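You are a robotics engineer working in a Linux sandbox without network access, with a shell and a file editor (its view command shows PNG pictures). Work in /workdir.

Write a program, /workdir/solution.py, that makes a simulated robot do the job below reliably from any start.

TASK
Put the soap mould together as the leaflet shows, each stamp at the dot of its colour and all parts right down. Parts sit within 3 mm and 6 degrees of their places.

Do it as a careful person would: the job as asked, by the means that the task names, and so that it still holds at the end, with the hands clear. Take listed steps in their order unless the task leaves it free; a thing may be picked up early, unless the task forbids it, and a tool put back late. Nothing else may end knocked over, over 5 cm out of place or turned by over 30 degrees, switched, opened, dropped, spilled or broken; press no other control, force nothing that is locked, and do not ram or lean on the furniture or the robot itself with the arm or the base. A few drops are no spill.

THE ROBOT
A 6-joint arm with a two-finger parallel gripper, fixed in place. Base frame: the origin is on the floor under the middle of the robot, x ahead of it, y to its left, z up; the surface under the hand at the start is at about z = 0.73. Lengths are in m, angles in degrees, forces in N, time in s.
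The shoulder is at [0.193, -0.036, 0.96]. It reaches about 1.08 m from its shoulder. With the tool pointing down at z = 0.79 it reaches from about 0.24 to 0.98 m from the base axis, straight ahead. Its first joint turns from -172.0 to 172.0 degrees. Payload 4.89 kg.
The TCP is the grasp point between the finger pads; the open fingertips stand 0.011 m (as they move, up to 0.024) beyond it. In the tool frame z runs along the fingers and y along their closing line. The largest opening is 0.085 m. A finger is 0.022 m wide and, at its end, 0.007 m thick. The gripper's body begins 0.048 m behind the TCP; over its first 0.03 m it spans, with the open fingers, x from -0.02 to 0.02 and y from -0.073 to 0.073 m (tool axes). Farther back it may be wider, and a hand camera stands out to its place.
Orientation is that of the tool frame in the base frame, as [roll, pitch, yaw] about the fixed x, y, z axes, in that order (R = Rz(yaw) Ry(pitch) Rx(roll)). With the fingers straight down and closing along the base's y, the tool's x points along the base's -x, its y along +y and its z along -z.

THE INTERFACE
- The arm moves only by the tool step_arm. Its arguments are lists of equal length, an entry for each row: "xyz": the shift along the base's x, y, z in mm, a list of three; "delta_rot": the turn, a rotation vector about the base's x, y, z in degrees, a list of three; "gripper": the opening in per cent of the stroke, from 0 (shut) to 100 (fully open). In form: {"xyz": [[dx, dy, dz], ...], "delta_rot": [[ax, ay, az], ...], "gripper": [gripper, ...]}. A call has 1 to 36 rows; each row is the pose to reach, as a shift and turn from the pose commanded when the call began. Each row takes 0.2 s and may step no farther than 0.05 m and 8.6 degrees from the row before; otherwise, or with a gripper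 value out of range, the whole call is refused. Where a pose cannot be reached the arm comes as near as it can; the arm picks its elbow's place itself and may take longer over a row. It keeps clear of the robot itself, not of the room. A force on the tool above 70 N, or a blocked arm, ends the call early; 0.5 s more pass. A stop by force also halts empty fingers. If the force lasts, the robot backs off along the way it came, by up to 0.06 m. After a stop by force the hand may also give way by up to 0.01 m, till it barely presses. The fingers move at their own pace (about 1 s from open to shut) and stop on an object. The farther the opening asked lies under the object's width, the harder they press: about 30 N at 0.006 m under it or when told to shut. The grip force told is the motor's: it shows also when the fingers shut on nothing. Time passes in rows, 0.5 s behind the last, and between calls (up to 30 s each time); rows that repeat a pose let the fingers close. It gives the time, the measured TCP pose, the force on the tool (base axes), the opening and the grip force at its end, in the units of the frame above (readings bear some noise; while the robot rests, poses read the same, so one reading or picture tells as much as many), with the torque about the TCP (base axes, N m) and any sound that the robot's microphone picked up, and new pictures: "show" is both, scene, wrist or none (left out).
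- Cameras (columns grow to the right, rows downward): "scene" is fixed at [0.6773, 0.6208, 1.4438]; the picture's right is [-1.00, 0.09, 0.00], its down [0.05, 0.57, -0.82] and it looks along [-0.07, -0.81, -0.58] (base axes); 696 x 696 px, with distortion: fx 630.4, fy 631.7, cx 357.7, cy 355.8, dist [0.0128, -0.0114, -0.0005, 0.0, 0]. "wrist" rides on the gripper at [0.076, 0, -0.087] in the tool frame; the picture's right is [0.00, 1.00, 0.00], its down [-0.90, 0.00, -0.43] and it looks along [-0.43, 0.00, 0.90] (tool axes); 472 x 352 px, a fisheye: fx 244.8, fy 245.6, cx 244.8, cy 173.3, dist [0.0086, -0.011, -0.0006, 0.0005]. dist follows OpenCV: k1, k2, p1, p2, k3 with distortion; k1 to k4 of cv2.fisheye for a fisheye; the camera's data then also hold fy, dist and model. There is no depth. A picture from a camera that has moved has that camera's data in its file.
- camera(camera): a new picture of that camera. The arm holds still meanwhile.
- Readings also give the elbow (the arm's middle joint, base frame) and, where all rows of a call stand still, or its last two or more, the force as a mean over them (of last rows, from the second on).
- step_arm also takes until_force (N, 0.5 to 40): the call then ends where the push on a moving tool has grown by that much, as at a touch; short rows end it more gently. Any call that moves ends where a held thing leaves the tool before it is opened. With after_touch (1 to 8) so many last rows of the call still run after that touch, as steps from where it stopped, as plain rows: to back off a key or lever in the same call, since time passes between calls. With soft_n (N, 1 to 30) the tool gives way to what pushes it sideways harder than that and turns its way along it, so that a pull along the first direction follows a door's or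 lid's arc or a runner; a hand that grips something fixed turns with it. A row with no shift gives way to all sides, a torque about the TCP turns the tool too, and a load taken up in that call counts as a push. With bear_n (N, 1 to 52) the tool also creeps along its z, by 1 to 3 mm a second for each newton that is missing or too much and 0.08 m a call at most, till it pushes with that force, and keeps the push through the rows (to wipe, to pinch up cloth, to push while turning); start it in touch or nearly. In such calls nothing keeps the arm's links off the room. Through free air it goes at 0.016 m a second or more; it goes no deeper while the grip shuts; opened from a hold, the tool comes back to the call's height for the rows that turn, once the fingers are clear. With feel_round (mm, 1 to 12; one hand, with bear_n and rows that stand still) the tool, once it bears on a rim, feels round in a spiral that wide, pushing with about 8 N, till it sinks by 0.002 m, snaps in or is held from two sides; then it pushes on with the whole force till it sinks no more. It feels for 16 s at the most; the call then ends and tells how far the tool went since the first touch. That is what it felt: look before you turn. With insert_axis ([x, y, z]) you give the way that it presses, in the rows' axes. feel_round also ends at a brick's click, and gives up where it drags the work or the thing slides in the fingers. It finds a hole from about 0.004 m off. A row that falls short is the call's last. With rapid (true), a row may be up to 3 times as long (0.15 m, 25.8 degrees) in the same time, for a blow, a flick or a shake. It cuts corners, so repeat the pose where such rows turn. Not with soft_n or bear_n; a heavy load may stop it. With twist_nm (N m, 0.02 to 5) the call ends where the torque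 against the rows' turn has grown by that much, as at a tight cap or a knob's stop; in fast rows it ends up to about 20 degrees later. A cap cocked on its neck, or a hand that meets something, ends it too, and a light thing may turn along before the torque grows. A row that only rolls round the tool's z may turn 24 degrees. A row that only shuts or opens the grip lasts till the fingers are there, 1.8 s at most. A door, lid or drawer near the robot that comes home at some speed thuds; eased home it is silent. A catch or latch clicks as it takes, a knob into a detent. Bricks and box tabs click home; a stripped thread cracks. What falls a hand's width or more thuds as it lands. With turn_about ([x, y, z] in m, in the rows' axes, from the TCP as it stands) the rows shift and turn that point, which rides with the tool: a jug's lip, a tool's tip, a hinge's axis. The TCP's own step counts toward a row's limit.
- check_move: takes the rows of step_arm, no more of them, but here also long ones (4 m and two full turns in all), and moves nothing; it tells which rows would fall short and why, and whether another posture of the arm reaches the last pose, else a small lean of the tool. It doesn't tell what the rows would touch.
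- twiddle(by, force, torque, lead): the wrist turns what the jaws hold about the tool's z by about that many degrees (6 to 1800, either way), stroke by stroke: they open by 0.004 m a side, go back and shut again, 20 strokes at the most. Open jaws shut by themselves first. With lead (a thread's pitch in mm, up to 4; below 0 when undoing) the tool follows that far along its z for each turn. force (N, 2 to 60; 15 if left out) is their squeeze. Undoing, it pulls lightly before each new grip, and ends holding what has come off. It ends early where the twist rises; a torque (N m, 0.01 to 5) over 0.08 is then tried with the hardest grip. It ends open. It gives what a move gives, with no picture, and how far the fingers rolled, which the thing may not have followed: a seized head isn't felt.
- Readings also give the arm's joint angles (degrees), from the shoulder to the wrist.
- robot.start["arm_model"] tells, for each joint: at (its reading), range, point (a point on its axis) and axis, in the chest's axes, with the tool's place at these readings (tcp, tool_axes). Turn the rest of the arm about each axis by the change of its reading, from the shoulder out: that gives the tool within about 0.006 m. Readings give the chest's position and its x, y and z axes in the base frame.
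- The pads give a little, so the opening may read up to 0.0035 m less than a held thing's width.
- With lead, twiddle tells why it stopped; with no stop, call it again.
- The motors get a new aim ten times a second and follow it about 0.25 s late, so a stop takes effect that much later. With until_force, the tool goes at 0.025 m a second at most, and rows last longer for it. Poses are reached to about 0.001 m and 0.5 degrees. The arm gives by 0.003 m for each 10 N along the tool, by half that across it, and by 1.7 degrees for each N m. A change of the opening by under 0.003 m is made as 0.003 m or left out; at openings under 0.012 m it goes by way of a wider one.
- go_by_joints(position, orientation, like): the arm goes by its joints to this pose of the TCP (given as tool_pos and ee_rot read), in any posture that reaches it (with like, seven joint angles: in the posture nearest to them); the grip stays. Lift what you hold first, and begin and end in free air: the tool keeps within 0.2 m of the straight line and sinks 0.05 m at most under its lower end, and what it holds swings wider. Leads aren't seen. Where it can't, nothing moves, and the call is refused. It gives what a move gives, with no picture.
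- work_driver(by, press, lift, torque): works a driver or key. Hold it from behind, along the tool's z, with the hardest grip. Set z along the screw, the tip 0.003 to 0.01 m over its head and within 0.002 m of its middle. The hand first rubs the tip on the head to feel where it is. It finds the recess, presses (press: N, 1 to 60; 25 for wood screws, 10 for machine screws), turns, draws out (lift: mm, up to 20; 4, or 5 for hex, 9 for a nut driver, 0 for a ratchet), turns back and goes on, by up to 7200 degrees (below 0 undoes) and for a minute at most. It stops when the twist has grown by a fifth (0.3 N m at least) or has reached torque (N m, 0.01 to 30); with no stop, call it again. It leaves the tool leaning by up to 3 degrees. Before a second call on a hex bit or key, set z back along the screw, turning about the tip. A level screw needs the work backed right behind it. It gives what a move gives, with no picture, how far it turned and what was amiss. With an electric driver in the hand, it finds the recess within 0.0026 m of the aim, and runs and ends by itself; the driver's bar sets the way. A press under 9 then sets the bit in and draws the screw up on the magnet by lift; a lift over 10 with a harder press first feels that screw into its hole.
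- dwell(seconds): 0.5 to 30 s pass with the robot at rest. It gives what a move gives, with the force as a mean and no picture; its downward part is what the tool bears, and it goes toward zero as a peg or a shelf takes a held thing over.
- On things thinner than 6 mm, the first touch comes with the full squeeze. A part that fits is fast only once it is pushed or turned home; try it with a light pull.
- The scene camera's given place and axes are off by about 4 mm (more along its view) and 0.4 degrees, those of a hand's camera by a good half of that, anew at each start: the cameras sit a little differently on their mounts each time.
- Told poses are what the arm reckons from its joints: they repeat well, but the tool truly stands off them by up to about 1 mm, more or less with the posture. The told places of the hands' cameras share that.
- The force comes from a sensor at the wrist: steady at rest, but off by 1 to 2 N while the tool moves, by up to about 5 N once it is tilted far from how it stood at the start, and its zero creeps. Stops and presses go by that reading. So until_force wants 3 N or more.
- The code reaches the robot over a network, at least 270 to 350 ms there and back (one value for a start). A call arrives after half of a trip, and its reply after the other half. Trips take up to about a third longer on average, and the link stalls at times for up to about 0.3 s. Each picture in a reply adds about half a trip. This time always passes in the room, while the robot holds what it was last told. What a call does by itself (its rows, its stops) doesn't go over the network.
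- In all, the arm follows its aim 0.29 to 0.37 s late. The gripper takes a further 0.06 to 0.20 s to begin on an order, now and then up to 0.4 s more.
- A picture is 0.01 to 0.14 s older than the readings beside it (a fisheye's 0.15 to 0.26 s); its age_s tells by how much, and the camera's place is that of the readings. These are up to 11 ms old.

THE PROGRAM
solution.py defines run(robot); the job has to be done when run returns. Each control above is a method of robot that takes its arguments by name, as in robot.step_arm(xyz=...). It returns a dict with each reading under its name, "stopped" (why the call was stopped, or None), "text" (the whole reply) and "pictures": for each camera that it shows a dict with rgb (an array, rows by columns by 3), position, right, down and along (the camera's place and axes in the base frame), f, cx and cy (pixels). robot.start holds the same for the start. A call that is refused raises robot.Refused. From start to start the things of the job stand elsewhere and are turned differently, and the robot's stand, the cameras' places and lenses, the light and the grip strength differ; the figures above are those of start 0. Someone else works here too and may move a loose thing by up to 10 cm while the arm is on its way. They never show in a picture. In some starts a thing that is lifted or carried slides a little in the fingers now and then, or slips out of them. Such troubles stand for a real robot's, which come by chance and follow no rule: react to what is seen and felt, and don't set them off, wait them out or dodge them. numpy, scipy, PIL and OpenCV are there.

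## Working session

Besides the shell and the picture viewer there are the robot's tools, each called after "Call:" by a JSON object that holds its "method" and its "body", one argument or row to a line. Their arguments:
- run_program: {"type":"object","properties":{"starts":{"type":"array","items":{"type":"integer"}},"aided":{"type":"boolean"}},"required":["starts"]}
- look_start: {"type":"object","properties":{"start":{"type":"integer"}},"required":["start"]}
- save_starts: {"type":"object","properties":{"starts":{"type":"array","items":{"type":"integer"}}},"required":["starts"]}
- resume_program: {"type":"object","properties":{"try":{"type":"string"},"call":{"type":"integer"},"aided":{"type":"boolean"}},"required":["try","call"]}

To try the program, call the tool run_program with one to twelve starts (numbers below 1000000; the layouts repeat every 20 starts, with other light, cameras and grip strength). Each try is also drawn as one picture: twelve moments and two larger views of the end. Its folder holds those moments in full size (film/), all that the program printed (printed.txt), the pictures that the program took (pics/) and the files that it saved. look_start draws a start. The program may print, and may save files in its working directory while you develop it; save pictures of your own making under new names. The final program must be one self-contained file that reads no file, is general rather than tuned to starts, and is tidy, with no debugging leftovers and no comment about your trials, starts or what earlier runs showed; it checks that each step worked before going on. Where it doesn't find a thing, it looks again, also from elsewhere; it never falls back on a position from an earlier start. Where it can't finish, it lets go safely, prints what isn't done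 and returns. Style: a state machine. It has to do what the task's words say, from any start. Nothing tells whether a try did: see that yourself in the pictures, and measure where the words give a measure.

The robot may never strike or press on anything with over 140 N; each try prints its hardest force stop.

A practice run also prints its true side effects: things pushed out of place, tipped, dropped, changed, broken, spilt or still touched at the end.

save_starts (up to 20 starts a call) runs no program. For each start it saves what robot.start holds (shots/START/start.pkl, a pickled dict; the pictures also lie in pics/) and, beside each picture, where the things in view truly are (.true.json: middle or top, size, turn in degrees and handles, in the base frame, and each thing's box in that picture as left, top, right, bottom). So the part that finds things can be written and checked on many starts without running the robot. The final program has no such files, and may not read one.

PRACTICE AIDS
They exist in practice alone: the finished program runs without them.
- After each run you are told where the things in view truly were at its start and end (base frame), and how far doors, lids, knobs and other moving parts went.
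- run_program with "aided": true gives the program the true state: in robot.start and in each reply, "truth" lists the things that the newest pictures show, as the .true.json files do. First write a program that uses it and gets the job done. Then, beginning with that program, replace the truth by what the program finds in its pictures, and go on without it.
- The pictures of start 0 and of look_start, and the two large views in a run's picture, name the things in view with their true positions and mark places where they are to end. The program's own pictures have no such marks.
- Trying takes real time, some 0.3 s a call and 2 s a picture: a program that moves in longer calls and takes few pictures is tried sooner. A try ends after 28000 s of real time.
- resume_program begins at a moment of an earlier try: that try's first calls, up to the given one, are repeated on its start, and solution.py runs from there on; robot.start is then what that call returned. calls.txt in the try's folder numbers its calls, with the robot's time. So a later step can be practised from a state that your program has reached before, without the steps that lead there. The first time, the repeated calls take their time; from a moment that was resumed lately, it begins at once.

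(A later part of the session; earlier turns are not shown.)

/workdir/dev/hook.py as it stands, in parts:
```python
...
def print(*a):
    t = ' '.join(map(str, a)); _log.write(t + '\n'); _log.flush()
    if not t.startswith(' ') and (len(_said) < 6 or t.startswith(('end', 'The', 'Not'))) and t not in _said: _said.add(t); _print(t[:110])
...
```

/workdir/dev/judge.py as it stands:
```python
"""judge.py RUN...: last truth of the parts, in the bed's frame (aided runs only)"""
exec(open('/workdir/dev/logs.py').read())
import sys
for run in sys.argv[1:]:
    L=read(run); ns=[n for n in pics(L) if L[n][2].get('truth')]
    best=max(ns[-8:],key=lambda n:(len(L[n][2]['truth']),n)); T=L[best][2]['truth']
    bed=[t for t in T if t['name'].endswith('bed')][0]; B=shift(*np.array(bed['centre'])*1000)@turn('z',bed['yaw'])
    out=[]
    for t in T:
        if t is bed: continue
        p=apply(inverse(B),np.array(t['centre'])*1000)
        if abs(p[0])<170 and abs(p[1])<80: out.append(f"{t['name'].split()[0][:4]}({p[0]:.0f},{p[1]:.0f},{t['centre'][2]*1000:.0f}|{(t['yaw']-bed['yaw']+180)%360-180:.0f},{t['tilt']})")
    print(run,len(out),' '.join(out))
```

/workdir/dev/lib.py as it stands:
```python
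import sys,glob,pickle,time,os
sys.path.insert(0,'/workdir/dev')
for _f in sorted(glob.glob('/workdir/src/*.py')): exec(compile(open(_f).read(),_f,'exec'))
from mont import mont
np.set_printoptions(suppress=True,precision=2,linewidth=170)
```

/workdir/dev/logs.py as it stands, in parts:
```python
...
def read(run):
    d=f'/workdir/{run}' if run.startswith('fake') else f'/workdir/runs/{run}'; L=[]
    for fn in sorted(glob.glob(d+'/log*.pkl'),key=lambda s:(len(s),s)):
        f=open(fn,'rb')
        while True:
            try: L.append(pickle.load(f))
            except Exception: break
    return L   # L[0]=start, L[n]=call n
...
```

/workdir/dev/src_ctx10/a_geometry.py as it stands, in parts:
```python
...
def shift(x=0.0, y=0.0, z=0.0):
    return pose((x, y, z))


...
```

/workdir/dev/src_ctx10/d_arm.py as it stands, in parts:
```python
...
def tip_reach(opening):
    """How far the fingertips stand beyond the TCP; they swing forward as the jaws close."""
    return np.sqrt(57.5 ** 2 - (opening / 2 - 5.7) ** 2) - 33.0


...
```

Call:
{"method": "run_program", "body": {
  "starts": [84,87,90,91,92,94,95,96,98,99],
  "aided": true
}}

```text
start 84: the program ran to its end; ended at 1655 s after 732 calls; force stops 0; side effects: none; picture: runs/023_start84/film.png
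truly, at the start (base frame, m): soap mould bed middle [0.677, -0.406, 0.741], turned -135.0 degrees; purple soap stamp middle [0.338, -0.683, 0.743], turned 154.0 degrees; green soap stamp middle [0.421, -0.46, 0.749], turned 142.0 degrees; yellow soap stamp middle [0.437, -0.529, 0.749], turned -45.0 degrees; pink soap stamp middle [0.269, -0.55, 0.749], turned -130.0 degrees; long mould wall middle [0.993, -0.014, 0.752], turned -76.0 degrees; short mould wall middle [0.61, -0.261, 0.75], turned -101.0 degrees; brass yoke middle [0.89, -0.393, 0.746], turned 116.0 degrees; long mould wall middle [0.88, -0.116, 0.764], turned -49.0 degrees; short mould wall middle [0.892, -0.256, 0.762], turned 137.0 degrees; brass yoke middle [0.827, -0.39, 0.746], turned 132.0 degrees; white divider middle [0.509, -0.573, 0.77], turned -135.0 degrees; white divider middle [0.463, -0.619, 0.77], turned -135.0 degrees; white divider middle [0.417, -0.665, 0.77], turned -135.0 degrees; red locking pin middle [0.577, -0.618, 0.777], turned -135.0 degrees; red locking pin middle [0.539, -0.656, 0.777], turned -135.0 degrees
truly, at the end (base frame, m): soap mould bed middle [0.677, -0.406, 0.741], turned -135.0 degrees; purple soap stamp middle [0.728, -0.355, 0.754], turned -135.0 degrees; green soap stamp middle [0.694, -0.389, 0.754], turned -135.0 degrees; yellow soap stamp middle [0.66, -0.423, 0.754], turned 45.0 degrees; pink soap stamp middle [0.626, -0.457, 0.754], turned -136.0 degrees; long mould wall middle [0.702, -0.431, 0.769], turned 44.0 degrees; short mould wall middle [0.606, -0.475, 0.772], turned -135.0 degrees; brass yoke middle [0.605, -0.475, 0.786], turned 45.0 degrees; long mould wall middle [0.652, -0.38, 0.769], turned -135.0 degrees; short mould wall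 middle [0.748, -0.335, 0.772], turned 44.0 degrees; brass yoke middle [0.749, -0.335, 0.786], turned 45.0 degrees; white divider middle [0.643, -0.439, 0.78], turned -135.0 degrees; white divider middle [0.677, -0.405, 0.78], turned -135.0 degrees; white divider middle [0.711, -0.372, 0.78], turned -136.0 degrees; red locking pin middle [0.74, -0.293, 0.773], turned -92.0 degrees; red locking pin middle [0.791, -0.345, 0.773], turned -122.0 degrees
lift: the yoke slipped out of the fingers
inspect: no way to take the yoke as it lies
The mould is put together.
end calls 732 pics 248 t 1655 cpu 252 loose 0 setbacks 2 MB 217

start 87: the program ran to its end; ended at 1329 s after 619 calls; force stops 0; side effects: none; picture: runs/023_start87/film.png
truly, at the start (base frame, m): soap mould bed middle [0.629, -0.273, 0.741], turned -133.0 degrees; purple soap stamp middle [0.242, -0.509, 0.744], turned 125.0 degrees; green soap stamp middle [0.34, -0.345, 0.749], turned 133.0 degrees; yellow soap stamp middle [0.414, -0.411, 0.749], turned 161.0 degrees; pink soap stamp middle [0.263, -0.397, 0.745], turned -62.0 degrees; long mould wall middle [0.881, 0.087, 0.761], turned 108.0 degrees; short mould wall middle [0.718, -0.019, 0.762], turned -110.0 degrees; brass yoke middle [0.776, -0.089, 0.758], turned 120.0 degrees; long mould wall middle [0.845, -0.031, 0.764], turned -45.0 degrees; short mould wall middle [0.787, -0.303, 0.75], turned 15.0 degrees; brass yoke middle [0.878, -0.258, 0.752], turned -138.0 degrees; white divider middle [0.474, -0.467, 0.77], turned -135.0 degrees; white divider middle [0.428, -0.512, 0.77], turned -135.0 degrees; white divider middle [0.382, -0.558, 0.77], turned -135.0 degrees; red locking pin middle [0.542, -0.512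, 0.777], turned -135.0 degrees; red locking pin middle [0.504, -0.55, 0.777], turned -135.0 degrees
truly, at the end (base frame, m): soap mould bed middle [0.629, -0.273, 0.741], turned -133.0 degrees; purple soap stamp middle [0.678, -0.22, 0.754], turned -133.0 degrees; green soap stamp middle [0.645, -0.256, 0.754], turned -133.0 degrees; yellow soap stamp middle [0.613, -0.291, 0.754], turned -133.0 degrees; pink soap stamp middle [0.58, -0.326, 0.754], turned 47.0 degrees; long mould wall middle [0.656, -0.297, 0.769], turned 47.0 degrees; short mould wall middle [0.561, -0.347, 0.772], turned -133.0 degrees; brass yoke middle [0.561, -0.346, 0.786], turned 47.0 degrees; long mould wall middle [0.603, -0.248, 0.769], turned -133.0 degrees; short mould wall middle [0.696, -0.199, 0.772], turned 47.0 degrees; brass yoke middle [0.697, -0.199, 0.786], turned -133.0 degrees; white divider middle [0.629, -0.273, 0.78], turned -133.0 degrees; white divider middle [0.597, -0.308, 0.78], turned -133.0 degrees; white divider middle [0.661, -0.237, 0.78], turned -133.0 degrees; red locking pin middle [0.687, -0.157, 0.773], turned -111.0 degrees; red locking pin middle [0.571, -0.388, 0.773], turned -125.0 degrees
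lift: the divider slipped out of the fingers
The mould is put together.
end calls 619 pics 216 t 1328 cpu 157 loose 0 setbacks 1 MB 269

start 90: the program ran to its end; ended at 2246 s after 974 calls; force stops 0; side effects: none; picture: runs/023_start90/film.png
truly, at the start (base frame, m): soap mould bed middle [0.665, -0.325, 0.741], turned -135.0 degrees; purple soap stamp middle [0.374, -0.522, 0.749], turned -45.0 degrees; green soap stamp middle [0.378, -0.335, 0.74], turned 148.0 degrees; yellow soap stamp middle [0.465, -0.371, 0.744], turned 29.0 degrees; pink soap stamp middle [0.284, -0.448, 0.746], turned 47.0 degrees; long mould wall middle [0.943, 0.06, 0.752], turned 143.0 degrees; short mould wall middle [0.6, -0.199, 0.75], turned 168.0 degrees; brass yoke middle [0.827, -0.316, 0.746], turned 113.0 degrees; long mould wall middle [0.88, -0.067, 0.764], turned -45.0 degrees; short mould wall middle [0.765, -0.045, 0.762], turned 46.0 degrees; brass yoke middle [0.956, -0.21, 0.752], turned -154.0 degrees; white divider middle [0.509, -0.502, 0.77], turned -135.0 degrees; white divider middle [0.463, -0.548, 0.77], turned -135.0 degrees; white divider middle [0.417, -0.594, 0.77], turned -135.0 degrees; red locking pin middle [0.577, -0.547, 0.777], turned -135.0 degrees; red locking pin middle [0.539, -0.585, 0.777], turned -135.0 degrees
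truly, at the end (base frame, m): soap mould bed middle [0.665, -0.325, 0.741], turned -135.0 degrees; purple soap stamp middle [0.716, -0.274, 0.754], turned 45.0 degrees; green soap stamp middle [0.682, -0.308, 0.754], turned -135.0 degrees; yellow soap stamp middle [0.648, -0.342, 0.754], turned 45.0 degrees; pink soap stamp middle [0.613, -0.376, 0.754], turned -135.0 degrees; long mould wall middle [0.69, -0.351, 0.769], turned 45.0 degrees; short mould wall middle [0.594, -0.396, 0.772], turned -135.0 degrees; brass yoke middle [0.735, -0.255, 0.786], turned -135.0 degrees; long mould wall middle [0.639, -0.3, 0.769], turned -135.0 degrees; short mould wall middle [0.735, -0.255, 0.772], turned 45.0 degrees; brass yoke middle [0.593, -0.396, 0.786], turned 44.0 degrees; white divider middle [0.63, -0.359, 0.78], turned -135.0 degrees; white divider middle [0.665, -0.325, 0.78], turned -135.0 degrees; white divider middle [0.699, -0.292, 0.78], turned 45.0 degrees; red locking pin middle [0.602, -0.439, 0.773], turned -126.0 degrees; red locking pin middle [0.778, -0.263, 0.773], turned -112.0 degrees
carry: the divider slipped out of the fingers
lift: the yoke slipped out of the fingers
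carry: the yoke slipped out of the fingers
set_down: the yoke is still not ready for its seat
The mould is put together.
end calls 974 pics 332 t 2246 cpu 401 loose 0 setbacks 7 MB 233

start 91: the program ran to its end; ended at 1712 s after 761 calls; force stops 0; side effects: none; picture: runs/023_start91/film.png
truly, at the start (base frame, m): soap mould bed middle [0.622, -0.229, 0.741], turned -134.0 degrees; purple soap stamp middle [0.275, -0.504, 0.743], turned 165.0 degrees; green soap stamp middle [0.342, -0.305, 0.749], turned -84.0 degrees; yellow soap stamp middle [0.393, -0.365, 0.749], turned -39.0 degrees; pink soap stamp middle [0.262, -0.408, 0.749], turned -39.0 degrees; long mould wall middle [0.874, 0.174, 0.745], turned 129.0 degrees; short mould wall middle [0.725, 0.053, 0.762], turned 31.0 degrees; brass yoke middle [0.707, 0.01, 0.758], turned -129.0 degrees; long mould wall middle [0.837, 0.059, 0.764], turned -39.0 degrees; short mould wall middle [0.909, -0.147, 0.75], turned -51.0 degrees; brass yoke middle [0.778, -0.26, 0.746], turned 2.0 degrees; white divider middle [0.469, -0.401, 0.77], turned -129.0 degrees; white divider middle [0.429, -0.451, 0.77], turned -129.0 degrees; white divider middle [0.388, -0.502, 0.77], turned -129.0 degrees; red locking pin middle [0.542, -0.438, 0.777], turned -129.0 degrees; red locking pin middle [0.508, -0.48, 0.777], turned -129.0 degrees
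truly, at the end (base frame, m): soap mould bed middle [0.622, -0.229, 0.741], turned -134.0 degrees; purple soap stamp middle [0.672, -0.177, 0.754], turned 45.0 degrees; green soap stamp middle [0.639, -0.212, 0.754], turned -135.0 degrees; yellow soap stamp middle [0.605, -0.246, 0.754], turned 46.0 degrees; pink soap stamp middle [0.571, -0.28, 0.754], turned 45.0 degrees; long mould wall middle [0.647, -0.255, 0.769], turned 45.0 degrees; short mould wall middle [0.692, -0.158, 0.772], turned 45.0 degrees; brass yoke middle [0.691, -0.159, 0.786], turned -135.0 degrees; long mould wall middle [0.596, -0.204, 0.769], turned -134.0 degrees; short mould wall middle [0.551, -0.301, 0.772], turned -135.0 degrees; brass yoke middle [0.552, -0.301, 0.786], turned 45.0 degrees; white divider middle [0.588, -0.264, 0.78], turned -135.0 degrees; white divider middle [0.622, -0.23, 0.78], turned -135.0 degrees; white divider middle [0.655, -0.195, 0.78], turned -135.0 degrees; red locking pin middle [0.734, -0.167, 0.773], turned -100.0 degrees; red locking pin middle [0.683, -0.116, 0.773], turned -88.0 degrees
lift: the purple stamp slipped out of the fingers
pick: the purple stamp is not where it was
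lift: the long wall slipped out of the fingers
verify: the long wall may not sit right
carry: the long wall slipped out of the fingers
The mould is put together.
end calls 761 pics 274 t 1712 cpu 202 loose 0 setbacks 5 MB 239

start 92: the program ran to its end; ended at 1545 s after 712 calls; force stops 0; side effects: none; picture: runs/023_start92/film.png
truly, at the start (base frame, m): soap mould bed middle [0.68, -0.486, 0.741], turned -137.0 degrees; purple soap stamp middle [0.339, -0.619, 0.749], turned -70.0 degrees; green soap stamp middle [0.379, -0.497, 0.747], turned 45.0 degrees; yellow soap stamp middle [0.465, -0.575, 0.749], turned 134.0 degrees; pink soap stamp middle [0.27, -0.581, 0.74], turned 115.0 degrees; long mould wall middle [1.015, -0.139, 0.745], turned 117.0 degrees; short mould wall middle [0.872, -0.29, 0.762], turned -65.0 degrees; brass yoke middle [0.79, -0.226, 0.758], turned -157.0 degrees; long mould wall middle [0.899, -0.214, 0.764], turned -45.0 degrees; short mould wall middle [0.828, -0.386, 0.742], turned -135.0 degrees; brass yoke middle [0.683, -0.255, 0.746], turned 50.0 degrees; white divider middle [0.509, -0.643, 0.77], turned -135.0 degrees; white divider middle [0.463, -0.689, 0.77], turned -135.0 degrees; white divider middle [0.417, -0.735, 0.77], turned -135.0 degrees; red locking pin middle [0.577, -0.689, 0.777], turned -135.0 degrees; red locking pin middle [0.539, -0.727, 0.777], turned -135.0 degrees
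truly, at the end (base frame, m): soap mould bed middle [0.68, -0.485, 0.741], turned -137.0 degrees; purple soap stamp middle [0.734, -0.437, 0.754], turned 42.0 degrees; green soap stamp middle [0.698, -0.469, 0.754], turned -137.0 degrees; yellow soap stamp middle [0.663, -0.502, 0.754], turned -138.0 degrees; pink soap stamp middle [0.627, -0.534, 0.754], turned 43.0 degrees; long mould wall middle [0.705, -0.512, 0.769], turned 43.0 degrees; short mould wall middle [0.607, -0.553, 0.772], turned -137.0 degrees; brass yoke middle [0.607, -0.554, 0.786], turned -138.0 degrees; long mould wall middle [0.656, -0.459, 0.769], turned -137.0 degrees; short mould wall middle [0.754, -0.417, 0.772], turned -137.0 degrees; brass yoke middle [0.754, -0.418, 0.786], turned 43.0 degrees; white divider middle [0.645, -0.518, 0.78], turned -137.0 degrees; white divider middle [0.681, -0.485, 0.78], turned -137.0 degrees; white divider middle [0.715, -0.453, 0.78], turned -137.0 degrees; red locking pin middle [0.565, -0.543, 0.774], turned -99.0 degrees; red locking pin middle [0.747, -0.375, 0.773], turned -120.0 degrees
carry: the pink stamp slipped out of the fingers
The mould is put together.
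end calls 712 pics 242 t 1544 cpu 200 loose 0 setbacks 1 MB 232

start 94: the program ran to its end; ended at 1259 s after 580 calls; force stops 0; side effects: none; picture: runs/023_start94/film.png
truly, at the start (base frame, m): soap mould bed middle [0.584, -0.313, 0.741], turned -136.0 degrees; purple soap stamp middle [0.283, -0.659, 0.74], turned -64.0 degrees; green soap stamp middle [0.287, -0.448, 0.749], turned -48.0 degrees; yellow soap stamp middle [0.362, -0.473, 0.749], turned -44.0 degrees; pink soap stamp middle [0.168, -0.526, 0.743], turned -151.0 degrees; long mould wall middle [0.875, 0.024, 0.762], turned -78.0 degrees; short mould wall middle [0.62, -0.109, 0.756], turned 132.0 degrees; brass yoke middle [0.679, -0.058, 0.758], turned -119.0 degrees; long mould wall middle [0.817, -0.062, 0.764], turned -48.0 degrees; short mould wall middle [0.668, -0.432, 0.75], turned -73.0 degrees; brass yoke middle [0.72, -0.175, 0.758], turned -131.0 degrees; white divider middle [0.435, -0.515, 0.77], turned -134.0 degrees; white divider middle [0.39, -0.562, 0.77], turned -134.0 degrees; white divider middle [0.344, -0.609, 0.77], turned -134.0 degrees; red locking pin middle [0.503, -0.56, 0.777], turned -134.0 degrees; red locking pin middle [0.466, -0.598, 0.777], turned -134.0 degrees
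truly, at the end (base frame, m): soap mould bed middle [0.584, -0.313, 0.741], turned -136.0 degrees; purple soap stamp middle [0.635, -0.263, 0.754], turned 44.0 degrees; green soap stamp middle [0.602, -0.296, 0.754], turned 44.0 degrees; yellow soap stamp middle [0.567, -0.33, 0.754], turned 44.0 degrees; pink soap stamp middle [0.532, -0.364, 0.754], turned -136.0 degrees; long mould wall middle [0.559, -0.287, 0.769], turned -136.0 degrees; short mould wall middle [0.655, -0.243, 0.772], turned 44.0 degrees; brass yoke middle [0.656, -0.244, 0.786], turned -136.0 degrees; long mould wall middle [0.609, -0.339, 0.769], turned 44.0 degrees; short mould wall middle [0.512, -0.383, 0.772], turned -136.0 degrees; brass yoke middle [0.512, -0.383, 0.786], turned -136.0 degrees; white divider middle [0.549, -0.347, 0.78], turned -136.0 degrees; white divider middle [0.584, -0.313, 0.78], turned -136.0 degrees; white divider middle [0.618, -0.279, 0.78], turned -136.0 degrees; red locking pin middle [0.52, -0.425, 0.773], turned -116.0 degrees; red locking pin middle [0.47, -0.374, 0.773], turned -108.0 degrees
The mould is put together.
end calls 580 pics 201 t 1259 cpu 151 loose 0 setbacks 0 MB 276

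start 95: the program ran to its end; ended at 1690 s after 713 calls; force stops 0; side effects: none; picture: runs/023_start95/film.png
truly, at the start (base frame, m): soap mould bed middle [0.691, -0.361, 0.741], turned -140.0 degrees; purple soap stamp middle [0.326, -0.594, 0.743], turned -122.0 degrees; green soap stamp middle [0.396, -0.433, 0.749], turned -81.0 degrees; yellow soap stamp middle [0.473, -0.493, 0.749], turned -45.0 degrees; pink soap stamp middle [0.359, -0.507, 0.749], turned -45.0 degrees; long mould wall middle [0.986, -0.009, 0.761], turned 173.0 degrees; short mould wall middle [0.732, -0.182, 0.736], turned 176.0 degrees; brass yoke middle [0.964, -0.29, 0.746], turned 121.0 degrees; long mould wall middle [0.916, -0.102, 0.764], turned -45.0 degrees; short mould wall middle [0.896, -0.212, 0.762], turned -120.0 degrees; brass yoke middle [0.893, -0.394, 0.746], turned -9.0 degrees; white divider middle [0.545, -0.537, 0.77], turned -135.0 degrees; white divider middle [0.499, -0.583, 0.77], turned -135.0 degrees; white divider middle [0.453, -0.629, 0.77], turned -135.0 degrees; red locking pin middle [0.613, -0.582, 0.777], turned -135.0 degrees; red locking pin middle [0.574, -0.621, 0.777], turned -135.0 degrees
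truly, at the end (base frame, m): soap mould bed middle [0.691, -0.361, 0.741], turned -140.0 degrees; green soap stamp middle [0.71, -0.346, 0.754], turned 40.0 degrees; yellow soap stamp middle [0.673, -0.377, 0.754], turned 39.0 degrees; pink soap stamp middle [0.636, -0.408, 0.754], turned 39.0 degrees; long mould wall middle [0.714, -0.39, 0.769], turned 40.0 degrees; short mould wall middle [0.769, -0.298, 0.772], turned 39.0 degrees; brass yoke middle [0.613, -0.425, 0.786], turned 39.0 degrees; long mould wall middle [0.668, -0.334, 0.769], turned -140.0 degrees; short mould wall middle [0.614, -0.426, 0.772], turned -140.0 degrees; brass yoke middle [0.768, -0.299, 0.786], turned 39.0 degrees; white divider middle [0.654, -0.393, 0.78], turned -141.0 degrees; white divider middle [0.691, -0.362, 0.78], turned -141.0 degrees; white divider middle [0.728, -0.332, 0.78], turned -141.0 degrees; red locking pin middle [0.573, -0.413, 0.773], turned -129.0 degrees; red locking pin middle [0.764, -0.255, 0.773], turned -106.0 degrees; red locking pin middle [0.809, -0.31, 0.773], turned -148.0 degrees
pick: the yellow stamp is not where it was
The mould is put together.
end calls 713 pics 242 t 1690 cpu 292 loose 0 setbacks 1 MB 266

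start 96: the program ran to its end; ended at 1316 s after 593 calls; force stops 0; side effects: none; picture: runs/023_start96/film.png
truly, at the start (base frame, m): soap mould bed middle [0.667, -0.39, 0.741], turned -132.0 degrees; purple soap stamp middle [0.309, -0.667, 0.745], turned 1.0 degrees; green soap stamp middle [0.452, -0.483, 0.749], turned 17.0 degrees; yellow soap stamp middle [0.377, -0.595, 0.749], turned -152.0 degrees; pink soap stamp middle [0.29, -0.536, 0.749], turned 107.0 degrees; long mould wall middle [0.986, -0.081, 0.761], turned 105.0 degrees; short mould wall middle [0.824, -0.199, 0.762], turned -13.0 degrees; brass yoke middle [0.719, -0.178, 0.752], turned -29.0 degrees; long mould wall middle [0.88, -0.138, 0.764], turned -45.0 degrees; short mould wall middle [0.799, -0.474, 0.75], turned -151.0 degrees; brass yoke middle [0.868, -0.411, 0.746], turned -174.0 degrees; white divider middle [0.5, -0.59, 0.77], turned -136.0 degrees; white divider middle [0.453, -0.636, 0.77], turned -136.0 degrees; white divider middle [0.407, -0.681, 0.77], turned -136.0 degrees; red locking pin middle [0.567, -0.636, 0.777], turned -136.0 degrees; red locking pin middle [0.529, -0.674, 0.777], turned -136.0 degrees
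truly, at the end (base frame, m): soap mould bed middle [0.666, -0.389, 0.741], turned -132.0 degrees; purple soap stamp middle [0.713, -0.335, 0.754], turned 48.0 degrees; green soap stamp middle [0.682, -0.371, 0.754], turned 49.0 degrees; yellow soap stamp middle [0.649, -0.407, 0.754], turned -132.0 degrees; pink soap stamp middle [0.618, -0.443, 0.754], turned 48.0 degrees; long mould wall middle [0.693, -0.413, 0.769], turned 48.0 degrees; short mould wall middle [0.599, -0.463, 0.772], turned 48.0 degrees; brass yoke middle [0.599, -0.464, 0.786], turned -132.0 degrees; long mould wall middle [0.639, -0.365, 0.769], turned -132.0 degrees; short mould wall middle [0.733, -0.315, 0.772], turned -132.0 degrees; brass yoke middle [0.733, -0.314, 0.786], turned -131.0 degrees; white divider middle [0.634, -0.425, 0.78], turned -132.0 degrees; white divider middle [0.665, -0.389, 0.78], turned -132.0 degrees; white divider middle [0.698, -0.352, 0.78], turned -132.0 degrees; red locking pin middle [0.557, -0.458, 0.773], turned -129.0 degrees; red locking pin middle [0.721, -0.273, 0.773], turned -103.0 degrees
The mould is put together.
end calls 593 pics 204 t 1316 cpu 139 loose 0 setbacks 0 MB 287

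start 98: the program ran to its end; ended at 1542 s after 680 calls; force stops 0; side effects: none; picture: runs/023_start98/film.png
truly, at the start (base frame, m): soap mould bed middle [0.764, -0.375, 0.741], turned -135.0 degrees; purple soap stamp middle [0.433, -0.666, 0.737], turned 95.0 degrees; green soap stamp middle [0.433, -0.465, 0.749], turned -72.0 degrees; yellow soap stamp middle [0.502, -0.525, 0.749], turned 151.0 degrees; pink soap stamp middle [0.404, -0.564, 0.749], turned 162.0 degrees; long mould wall middle [1.073, 0.015, 0.76], turned -87.0 degrees; short mould wall middle [0.891, -0.072, 0.762], turned 42.0 degrees; brass yoke middle [0.898, -0.152, 0.758], turned 52.0 degrees; long mould wall middle [0.986, -0.103, 0.764], turned -45.0 degrees; short mould wall middle [1.056, -0.266, 0.75], turned -59.0 degrees; brass yoke middle [0.788, -0.169, 0.752], turned 166.0 degrees; white divider middle [0.615, -0.537, 0.77], turned -135.0 degrees; white divider middle [0.569, -0.583, 0.77], turned -135.0 degrees; white divider middle [0.523, -0.629, 0.77], turned -135.0 degrees; red locking pin middle [0.683, -0.583, 0.777], turned -135.0 degrees; red locking pin middle [0.645, -0.621, 0.777], turned -135.0 degrees
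truly, at the end (base frame, m): soap mould bed middle [0.765, -0.375, 0.741], turned -135.0 degrees; purple soap stamp middle [0.816, -0.324, 0.754], turned -135.0 degrees; green soap stamp middle [0.782, -0.358, 0.754], turned 45.0 degrees; yellow soap stamp middle [0.748, -0.392, 0.754], turned -135.0 degrees; pink soap stamp middle [0.714, -0.426, 0.754], turned -135.0 degrees; long mould wall middle [0.79, -0.4, 0.769], turned 45.0 degrees; short mould wall middle [0.835, -0.304, 0.772], turned 45.0 degrees; brass yoke middle [0.836, -0.304, 0.786], turned 45.0 degrees; long mould wall middle [0.739, -0.349, 0.769], turned -135.0 degrees; short mould wall middle [0.694, -0.445, 0.772], turned -135.0 degrees; brass yoke middle [0.694, -0.444, 0.786], turned -135.0 degrees; white divider middle [0.73, -0.408, 0.78], turned -135.0 degrees; white divider middle [0.764, -0.375, 0.78], turned -135.0 degrees; white divider middle [0.799, -0.341, 0.78], turned -135.0 degrees; red locking pin middle [0.702, -0.487, 0.773], turned -137.0 degrees; red locking pin middle [0.827, -0.262, 0.773], turned -72.0 degrees
verify: the pink stamp may not sit right
The mould is put together.
end calls 680 pics 232 t 1542 cpu 171 loose 0 setbacks 1 MB 300

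start 99: the program ran to its end; ended at 1683 s after 703 calls; force stops 0; side effects: none; picture: runs/023_start99/film.png
truly, at the start (base frame, m): soap mould bed middle [0.736, -0.325, 0.741], turned -135.0 degrees; purple soap stamp middle [0.39, -0.588, 0.745], turned 161.0 degrees; green soap stamp middle [0.406, -0.451, 0.749], turned 145.0 degrees; yellow soap stamp middle [0.479, -0.402, 0.749], turned -15.0 degrees; pink soap stamp middle [0.314, -0.502, 0.746], turned 111.0 degrees; long mould wall middle [1.039, 0.035, 0.752], turned 150.0 degrees; short mould wall middle [0.831, -0.057, 0.762], turned 39.0 degrees; brass yoke middle [0.825, -0.096, 0.758], turned -137.0 degrees; long mould wall middle [0.961, -0.066, 0.764], turned -47.0 degrees; short mould wall middle [0.729, -0.184, 0.75], turned -81.0 degrees; brass yoke middle [1.014, -0.239, 0.736], turned -34.0 degrees; white divider middle [0.583, -0.51, 0.77], turned -136.0 degrees; white divider middle [0.536, -0.555, 0.77], turned -136.0 degrees; white divider middle [0.489, -0.6, 0.77], turned -136.0 degrees; red locking pin middle [0.65, -0.556, 0.777], turned -136.0 degrees; red locking pin middle [0.611, -0.593, 0.777], turned -136.0 degrees
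truly, at the end (base frame, m): soap mould bed middle [0.736, -0.325, 0.741], turned -135.0 degrees; purple soap stamp middle [0.787, -0.274, 0.754], turned -135.0 degrees; green soap stamp middle [0.752, -0.308, 0.754], turned -135.0 degrees; yellow soap stamp middle [0.719, -0.342, 0.754], turned 45.0 degrees; pink soap stamp middle [0.685, -0.376, 0.754], turned -135.0 degrees; long mould wall middle [0.761, -0.35, 0.769], turned 45.0 degrees; short mould wall middle [0.807, -0.254, 0.772], turned 45.0 degrees; brass yoke middle [0.807, -0.254, 0.786], turned -135.0 degrees; long mould wall middle [0.711, -0.299, 0.769], turned -135.0 degrees; short mould wall middle [0.665, -0.396, 0.772], turned -135.0 degrees; brass yoke middle [0.666, -0.396, 0.786], turned 45.0 degrees; white divider middle [0.702, -0.359, 0.78], turned -135.0 degrees; white divider middle [0.736, -0.325, 0.78], turned -135.0 degrees; white divider middle [0.77, -0.291, 0.78], turned -135.0 degrees; red locking pin middle [0.798, -0.212, 0.773], turned -129.0 degrees; red locking pin middle [0.674, -0.438, 0.773], turned -127.0 degrees
carry: the purple stamp slipped out of the fingers
verify: the divider may not sit right
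The mould is put together.
end calls 703 pics 241 t 1683 cpu 360 loose 0 setbacks 2 MB 225
```

```bash
cd /workdir; python3 dev/judge.py 023_start95 023_start90 023_start91; awk '/> inspect.*yoke/{f=1} f' runs/023_start90/log.txt | grep -v "^   bed\|near\|> lift\|> carry\|fresh" | sed 's/ pic [0-9]* t / t/; s/ cpu [0-9]*//' | tr '\n' '|' | sed 's/  */ /g' | cut -c1-7000
```

```text
023_start95 15 purp(-72,2,754|-1,0) gree(-24,1,754|-180,0) yell(24,1,754|179,0) pink(72,1,754|179,0) long(1,37,769|-180,0) shor(-100,2,772|179,0) bras(101,-1,786|179,0) long(0,-35,769|0,0) shor(101,0,772|0,0) bras(-99,2,786|179,0) whit(49,1,780|-1,0) whit(1,1,780|-1,0) whit(-47,2,780|-1,0) red(124,-36,773|11,0) red(-124,-34,773|34,0)
023_start90 15 purp(-72,0,754|-180,0) gree(-24,0,754|0,0) yell(24,0,754|-180,0) pink(73,-1,754|0,0) long(1,36,769|-180,0) shor(100,0,772|0,0) bras(-99,0,786|0,0) long(1,-36,769|0,0) shor(-99,0,772|-180,0) bras(101,-1,786|179,0) whit(49,-1,780|0,0) whit(0,0,780|0,0) whit(-47,1,780|-180,0) red(125,36,773|9,0) red(-124,36,773|23,0)
023_start91 15 purp(-72,-0,754|179,0) gree(-24,0,754|-1,0) yell(24,-0,754|-180,0) pink(72,-1,754|179,0) long(1,36,769|179,0) shor(-100,1,772|179,0) bras(-98,1,786|-1,0) long(0,-36,769|0,0) shor(101,-1,772|-1,0) bras(100,-0,786|179,0) whit(49,-0,780|-1,0) whit(1,1,780|-1,0) whit(-47,0,780|-1,0) red(-122,37,773|34,0) red(-124,-35,773|46,0)
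 > inspect call 593 t1279 yoke| inspect 0.74 [ 827. -317. 746.] [-0. -0. 1.]| plan 1.9 seat lean [0. 0.] | > pick call 597 t1292 yoke| grip 12.0 12.0 [ 0.1 -0.1 -0.5 -0.3 0.1 0. ]|lift: the yoke slipped out of the fingers| > recover call 607 t1312 yoke| > survey call 608 t1313 yoke| found 2 17| > choose call 633 t1357 | costs [2.1 5.3]| > inspect call 633 t1357 yoke| inspect 0.7 [ 837. -321. 746.] [-0. -0. 1.]| plan 2.4 seat lean [0. 0.] | > pick call 637 t1373 yoke| grip 12.0 12.0 [-0.5 0.2 0.5 0.1 -0.3 0.3]| > line_up call 648 t1402 yoke| > insert call 652 t1407 yoke| in 0.1 [ 0.1 -0. -0.2]| > verify call 656 t1418 yoke| sits 0.79 [ 0.44 -0. 0.34] rival 0.8 [ 0.47 -0.19 0.39] col 0.97| > choose call 662 t1427 | costs [5.2]| > inspect call 662 t1427 yoke| inspect 0.73 [ 956. -210. 752.] [ 0.01 -0.14 0.99]| plan 5.2 TABLE lean [ 7. 15.] | > pick call 666 t1441 yoke| grip 12.0 12.0 [-0.1 0.1 0.8 -0.1 -0. -0.2]| > set_down call 680 t1487 yoke| down 1.8| > inspect call 685 t1495 yoke| POOR 0.4| inspect 0.59 [ 223. -580. 745.] [ 0. -0. 1.]| plan 1.8 seat lean [0. 0.] | > pick call 695 t1511 yoke| grip 12.0 12.0 [-0.7 -0.4 -0.4 0.3 -0.2 0.3]|lift: the yoke slipped out of the fingers| > recover call 705 t1537 yoke| > survey call 705 t1537 yoke| found 2 17| > choose call 730 t1577 | costs [16.3]| > inspect call 730 t1577 yoke| inspect 0.81 [ 294. -564. 746.] [ 0.98 -0.2 0.07]| plan 16.0 TABLE lean [34. 45.] | > pick call 734 t1617 yoke| grip 10.0 9.9 [ 0.1 0.4 0.2 -0.4 -0.1 -0.3]| > set_down call 748 t1672 yoke| down 0.4| > inspect call 753 t1680 yoke| inspect 0.69 [ 223. -581. 778.] [ 0. -1. 0.]| plan 9.4 TABLE lean [45. 45.] | > pick call 759 t1690 yoke| grip 12.0 12.0 [ 0.6 -0.3 0.1 0.4 0. 0.9]|carry: the yoke slipped out of the fingers| > recover call 771 t1724 yoke| > survey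 call 771 t1724 yoke| found 2 17| > choose call 796 t1765 | costs [20.5]| > inspect call 796 t1765 yoke| inspect 0.66 [ 378. -523. 749.] [-1. 0. 0.]| plan 19.5 TABLE lean [30. 60.] | > pick call 800 t1803 yoke| grip 10.0 9.9 [ 0.3 0.6 0. 0.5 0.1 -0.3]| > set_down call 813 t1868 yoke| down 0.1| > inspect call 818 t1877 yoke| inspect 0.77 [ 580. -199. 777.] [ 0. -1. -0.]| plan 9.0 TABLE lean [45. 45.] | > pick call 824 t1886 yoke| grip 12.0 12.0 [-0.1 0.4 -0.2 0.2 -0. -0.3]| > set_down call 837 t1930 yoke| down -0.3| > inspect call 842 t1938 yoke| inspect 0.71 [ 224. -579. 745.] [0. 0. 1.]| plan 2.2 seat lean [0. 0.] | > pick call 848 t1947 yoke| grip 12.0 12.0 [ 0. -0.6 0.1 0.3 0.1 0.2]|lift: the yoke slipped out of the fingers| > recover call 859 t1968 yoke| > survey call 859 t1968 yoke| found 2 17| > choose call 884 t2012 | costs [21.7]| > inspect call 884 t2012 yoke| inspect 0.79 [ 301. -616. 746.] [-0. -0. -1.]| plan 21.3 TABLE lean [30. 60.] | > pick call 888 t2040 yoke| grip 12.0 12.0 [-0.3 -0.2 0. 0.2 0.2 -0.1]| > set_down call 901 t2088 yoke| down 0.4|set_down: the yoke is still not ready for its seat| > inspect call 906 t2096 yoke| inspect 0.68 [ 224. -579. 777.] [ 0. -1. -0.]| plan 9.7 TABLE lean [60. 30.] | > pick call 912 t2106 yoke| grip 12.0 12.0 [ 0.2 0.2 0.2 0.7 -0. 0.1]| > set_down call 924 t2141 yoke| down -0.4|set_down: the yoke is still not ready for its seat| > inspect call 929 t2150 yoke| POOR 0.41| inspect 0.56 [ 224. -579. 745.] [-0. 0. 1.]| plan 2.5 seat lean [0. 0.] | > pick call 939 t2164 yoke| grip 12.0 12.0 [ 0.2 0.3 0. 0.2 -0. 0.1]| > line_up call 951 t2195 yoke| held -0.7 [-0.1 -0. -1.2 0. 1.1 -0. ]| HELD 2.6 [-0.1 -0. -1.2 -0. 1.3 -0. ]| > insert call 955 t2201 yoke| in 0.9 [-0.4 0.1 -0.4]| > verify call 959 t2212 yoke| sits 0.67 [ 0.48 -0.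 0.76] rival 0.76 [ 0.14 -0.79 0.84] col 0.98| > choose call 965 t2221 | > final_check call 965 t2221 | > finish call 973 t2241 |The mould is put together.|end calls 974 pics 332 t 2246 loose 0 setbacks 7 MB 233|
```

View /workdir/runs/023_start95/film.png

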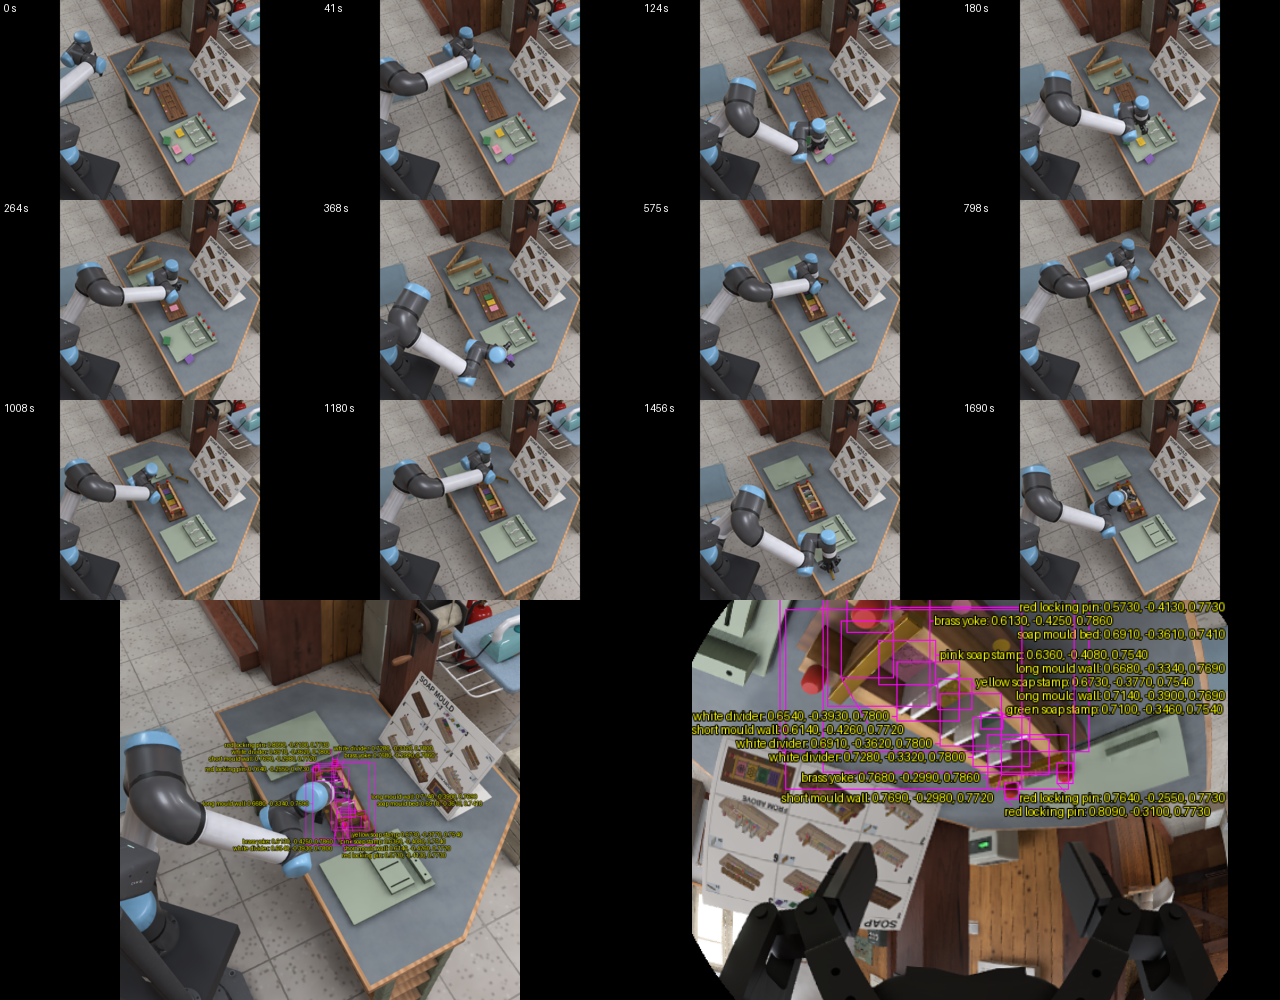

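```bash
cd /workdir && cat dev/t_slips.py; python3 dev/t_slips.py 023 2>&1 | cut -c1-260; cat src/d_arm.py | sed -n 95,191p
```

```text
import glob,re,collections,sys
tot=collections.Counter(); bad=collections.Counter(); per=collections.defaultdict(list)
for fn in sorted(glob.glob('/workdir/runs/0*/log.txt')):
    run=fn.split('/')[-2]
    if run[:3] not in sys.argv[1].split(','): continue
    name=key=None;i=0
    for l in open(fn):
        if l.startswith(' > pick'): name=' '.join(l.split()[10:]); name='stamp' if 'stamp' in name else name
        if l.startswith('   grip'): key=(name,round(float(l.split()[1]))); tot[key]+=1; i+=1
        if 'slipped out' in l or 'did not close' in l: bad[key]+=1; per[run].append(f"{i}:{key[0]}{key[1]}/{l.split(':')[0]}")
for k in sorted(tot): print(k,tot[k],bad[k])
for r,v in per.items(): print(r,*v)
('divider', 4) 31 2
('divider', 26) 1 0
('divider', 65) 1 0
('long wall', 16) 22 1
('long wall', 45) 3 1
('pin', 17) 40 0
('short wall', 12) 21 0
('short wall', 40) 1 0
('short wall', 65) 3 0
('stamp', 42) 13 0
('stamp', 54) 34 3
('yoke', 10) 5 0
('yoke', 12) 33 5
023_start84 17:yoke12/lift
023_start87 13:divider4/lift
023_start90 16:divider4/carry 19:yoke12/lift 22:yoke12/lift 24:yoke12/carry 27:yoke12/lift
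023_start91 4:stamp54/lift 6:long wall16/lift 8:long wall45/carry
023_start92 3:stamp54/carry
023_start99 3:stamp54/carry
        def leaning(angle):
            return np.sin(angle) * out + np.cos(angle) * UP

        elbow = self.base + self.upper * leaning(second)
        end = elbow + self.fore * leaning(second + bend)
        link = leaning(second + bend - fourth + np.pi / 2)
        axis = np.sin(fifth) * np.cross(side, link) + np.cos(fifth) * side
        return elbow, end, end + self.offset * side, link, axis

    def tools(self, joints):
        _, _, knee, link, axis = self._chain(joints)
        across = -link * np.cos(joints[:, 5:]) - np.cross(axis, link) * np.sin(joints[:, 5:])
        tools = np.tile(np.eye(4), (len(joints), 1, 1))
        tools[:, :3] = np.stack([across, np.cross(axis, across), axis,
                                 knee + self.link * link + self.hand * axis], -1)
        return tools

    def balls(self, tools):
        """For each tool pose the centres of balls that enclose the forearm and the wrist, and their radii."""
        elbow, end, knee, link, axis = self._chain(self.solve(tools)[0])
        wrist = knee + self.link * link
        centres = np.stack([*np.linspace(elbow, end, 7), (end + knee) / 2, knee, knee - 20 * link,
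                            wrist, wrist + 50 * axis, wrist + 95 * axis], 1)
        return centres, np.r_[np.full(10, 58.0), 52, 48, 44]

    def swing(self, start, end, bow=0.0):
        """Close-set poses from start to end as the joints would move, at an even slope and bowed inward."""
        first, last = self.solve(np.array([start, end]))[0]
        count = int(max(gap_between(start, end)[0] / 15, np.degrees(abs(last - first).max()) / 3, bow / 5)) + 1
        shares = np.arange(1, count + 1) / count
        tools = self.tools(first + shares[:, None] * (last - first))
        tools[:, 2, 3] = start[2, 3] + shares * (end[2, 3] - start[2, 3])
        tools = moved(tools, self.inward(tools) * bow * np.sin(np.pi * shares)[:, None])
        tools[-1] = end
        return tools

    def inward(self, tools):
        return unit((self.base - tools[..., :3, 3]) * (1, 1, 0))


def straight(start, end, step):
    """Poses on the straight way to the end, so many mm apart; a degree counts as 5.5 mm."""
    twist = to_twist(inverse(start) @ end)
    length = max(np.linalg.norm(twist[:3]), np.degrees(np.linalg.norm(twist[3:])) * 5.5)
    count = int(length / step) + 1
    return [start @ from_twist(twist * (i + 1) / count) for i in range(count)]


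class Arm:
    """Moves the tool along given poses, always reckoning from its latest readings."""

    def __init__(self, robot):
        self.robot = robot
        self.model = Kinematics(robot.start)
        self._read(robot.start)
        self.jaws = 85.0

    def _read(self, reply):
        rotation = Rotation.from_euler("xyz", reply["ee_rot"], degrees=True).as_matrix()
        self.tool = pose(np.array(reply["tool_pos"]) * 1000, rotation)
        self.opening = reply["opening"] * 1000
        self.stopped = reply.get("stopped")

    def _step(self, rows, **options):
        turns = Rotation.from_matrix(rows[:, :3, :3] @ self.tool[:3, :3].T)
        self._read(self.robot.step_arm(xyz=(rows[:, :3, 3] - self.tool[:3, 3]).tolist(),
                                       delta_rot=turns.as_rotvec(degrees=True).tolist(),
                                       gripper=[self.jaws / 0.85] * len(rows), **options))

    def run(self, rows, **options):
        """Steps through the poses; says whether the last one was reached without a stop."""
        rows = [row for last, goal in zip([self.tool, *rows], rows) for row in straight(last, goal, 41)]
        for start in range(0, len(rows), 36):
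            chunk = np.array(rows[start:start + 36])
            self._step(chunk, **options)
            distance, angle = gap_between(self.tool, chunk[-1])
            if self.stopped or distance > 5 or angle > 3:
                return False
        return True

    def go(self, target, step=20.0, **options):
        return self.run(straight(self.tool, target, step), **options)

    def follow(self, path):
        """Goes along close-set poses in the longest rows that are allowed."""
        rows, last = [], self.tool
        for here, ahead in zip(path, [*path[1:], None]):
            if ahead is None or np.any(np.array(gap_between(last, ahead)) > (40, 7.2)):
                rows.append(here)
                last = here
        return self.run(rows)

    def set_jaws(self, opening):
        self.jaws = float(np.clip(opening, 0, 85))
        self._step(np.array([self.tool] * 2))
```

```bash
cd /workdir && cat > dev/t_yg.py <<'E'
exec(open('/workdir/dev/logs.py').read())
import sys,os
for run in sys.argv[1:]:
    L=read(run); print(run)
    for n in range(2,len(L)-2):
        name,k,o,s=L[n]
        if name=='step_arm' and s['state']=='pick' and k['gripper'][-1]==0:
            p=[t for t in s['things'] if t[3]][0]
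            if p[0]!='yoke': continue
            g=s['move'][0]; w=s['move'][1]; tip=(g@shift(z=tip_reach(w)))[:3,3]
            tr=[]
            for m in range(n,min(n+16,len(L)-1)):
                if L[m][0]!='step_arm': continue
                if L[m][1]['gripper'][-1]!=0: break
                r=L[m][2]; tr.append(f"{L[m][3]['state'][:2]}{r['clock']-o['clock']:.0f}:{r['opening']*1000:.1f}")
            print('  ',n,'w',w,'tip',tip.round(1),'z',g[:3,2].round(1),'F',o['gripper_force'],*tr[:7])
E
python3 dev/t_yg.py 023_start90 023_start84 023_start99 023_start95
```

```text
023_start90
   604 w 12.0 tip [ 0.  0. 25.] z [ 0. -0. -1.] F 43.8 pi0:12.0 li2:10.4 li3:0.0
   644 w 12.0 tip [ 0.  -9.4 25. ] z [ 0. -0. -1.] F 43.8 pi0:12.0 li2:12.0 li4:12.0 ca9:12.0 li12:12.0 li14:12.0 in16:12.0
   674 w 12.0 tip [ 0.  0. 19.] z [ 0.   0.3 -1. ] F 43.8 pi0:12.0 li2:12.0 li4:12.0 ca12:12.0 ca16:12.0 ca21:12.0 se24:12.0
   702 w 12.0 tip [ 0.  0. 25.] z [ 0. -0. -1.] F 44.2 pi0:12.0 li2:12.0 li4:0.0
   743 w 10.0 tip [-2.   9.4 27. ] z [-0.7  0.7  0. ] F 43.8 pi0:9.9 li2:9.9 li4:9.9 ca12:9.9 ca17:9.9 se20:9.9 se22:9.9
   766 w 12.0 tip [ 0.  18.8 21. ] z [ 0.   0.7 -0.7] F 44.0 pi0:12.0 li2:12.0 li4:12.0 ca7:0.0
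   808 w 10.0 tip [-2.  0. 27.] z [0.9 0.5 0. ] F 43.7 pi0:9.9 li2:9.9 li3:9.9 ca12:9.9 ca16:9.9 se19:9.9 se22:9.9
   832 w 12.0 tip [ 0.   9.4 21. ] z [ 0.   0.7 -0.7] F 43.7 pi0:12.0 li2:12.0 li4:12.0 ca10:12.0 ca14:12.0 se17:12.0 se19:12.0
   856 w 12.0 tip [ 0.  0. 25.] z [ 0. -0. -1.] F 43.8 pi0:12.0 li2:12.0 li4:0.0
   896 w 12.0 tip [ 0.   9.4 25. ] z [0.  0.5 0.9] F 43.6 pi0:12.0 li2:12.0 li4:12.0 ca9:12.0 ca13:12.0 se16:12.0 se18:12.0
   919 w 12.0 tip [ 0.  0. 21.] z [ 0.   0.5 -0.9] F 43.8 pi0:12.0 li2:12.0 li4:12.0 ca9:12.0 ca14:12.0 se17:12.0 se19:12.0
   947 w 12.0 tip [ 0.   9.4 25. ] z [ 0. -0. -1.] F 43.5 pi0:12.0 li2:12.0 li4:12.0 ca8:12.0 li11:12.0 li14:12.0 in16:12.0
023_start84
   522 w 12.0 tip [ 0.   9.4 25. ] z [ 0. -0. -1.] F 27.1 pi0:12.0 li2:12.0 li3:12.0 ca7:12.0 li10:12.0 li12:12.0 in14:12.0
   555 w 12.0 tip [ 0.  0. 25.] z [ 0. -0. -1.] F 26.9 pi0:12.0 li2:12.0 li3:0.0
   631 w 10.0 tip [ -6.1 -37.6  25.9] z [ 1.  -0.3 -0.1] F 26.9 pi0:9.6 li2:9.6 li4:9.6 ca14:9.6 ca16:9.6 ca20:9.6 se23:9.6
   657 w 10.0 tip [-2.  0. 27.] z [0.9 0.5 0. ] F 26.7 pi0:9.9 li2:9.9 li4:9.9 ca12:9.9 ca17:9.9 se19:9.9 se22:9.9
   681 w 12.0 tip [ 0.   9.4 21. ] z [ 0.   0.7 -0.7] F 26.7 pi0:12.0 li2:12.0 li4:12.0 ca11:12.0 ca16:12.0 se18:12.0 se21:12.0
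   705 w 12.0 tip [ 0.  0. 25.] z [ 0. -0. -1.] F 26.8 pi0:12.0 li2:12.0 li4:12.0 ca8:12.0 li11:12.0 li13:12.0 in15:12.0
023_start99
   597 w 12.0 tip [ 0.  0. 25.] z [ 0. -0. -1.] F 25.5 pi0:12.0 li2:12.0 li4:12.0 ca7:12.0 li10:12.0 li13:12.0 in14:12.0
   628 w 10.0 tip [-4.   9.4 27. ] z [0.7 0.7 0. ] F 26.2 pi0:9.9 li2:9.9 li4:9.9 ca11:9.9 ca16:9.9 se18:9.9 se21:9.9
   651 w 12.0 tip [ 0.   9.4 21. ] z [ 0.   0.7 -0.7] F 25.7 pi0:12.0 li2:12.0 li4:12.0 ca9:12.0 ca14:12.0 se16:12.0 se20:12.0
   675 w 12.0 tip [ 0.  0. 25.] z [ 0. -0. -1.] F 25.5 pi0:12.0 li2:12.0 li4:12.0 ca7:12.0 li10:12.0 li13:12.0 in14:12.0
023_start95
   605 w 12.0 tip [ 0.  0. 19.] z [ 0.  -0.3 -1. ] F 29.6 pi0:11.9 li2:11.9 li4:11.9 ca10:11.9 ca17:11.9 se19:11.9 se22:11.9
   632 w 12.0 tip [ 0.  0. 25.] z [ 0. -0. -1.] F 29.2 pi0:11.9 li2:11.9 li4:11.9 ca10:11.9 li12:11.9 li15:11.9 in16:11.9
   662 w 12.0 tip [ 0.  0. 21.] z [ 0.  -0.3 -1. ] F 29.8 pi0:11.9 li2:11.9 li4:11.9 ca10:11.9 ca16:11.9 se19:11.9 se22:11.9
   686 w 12.0 tip [ 0.  0. 25.] z [ 0. -0. -1.] F 29.7 pi0:11.9 li2:11.9 li4:11.9 ca9:11.9 li12:11.9 li15:11.9 in16:11.9
```

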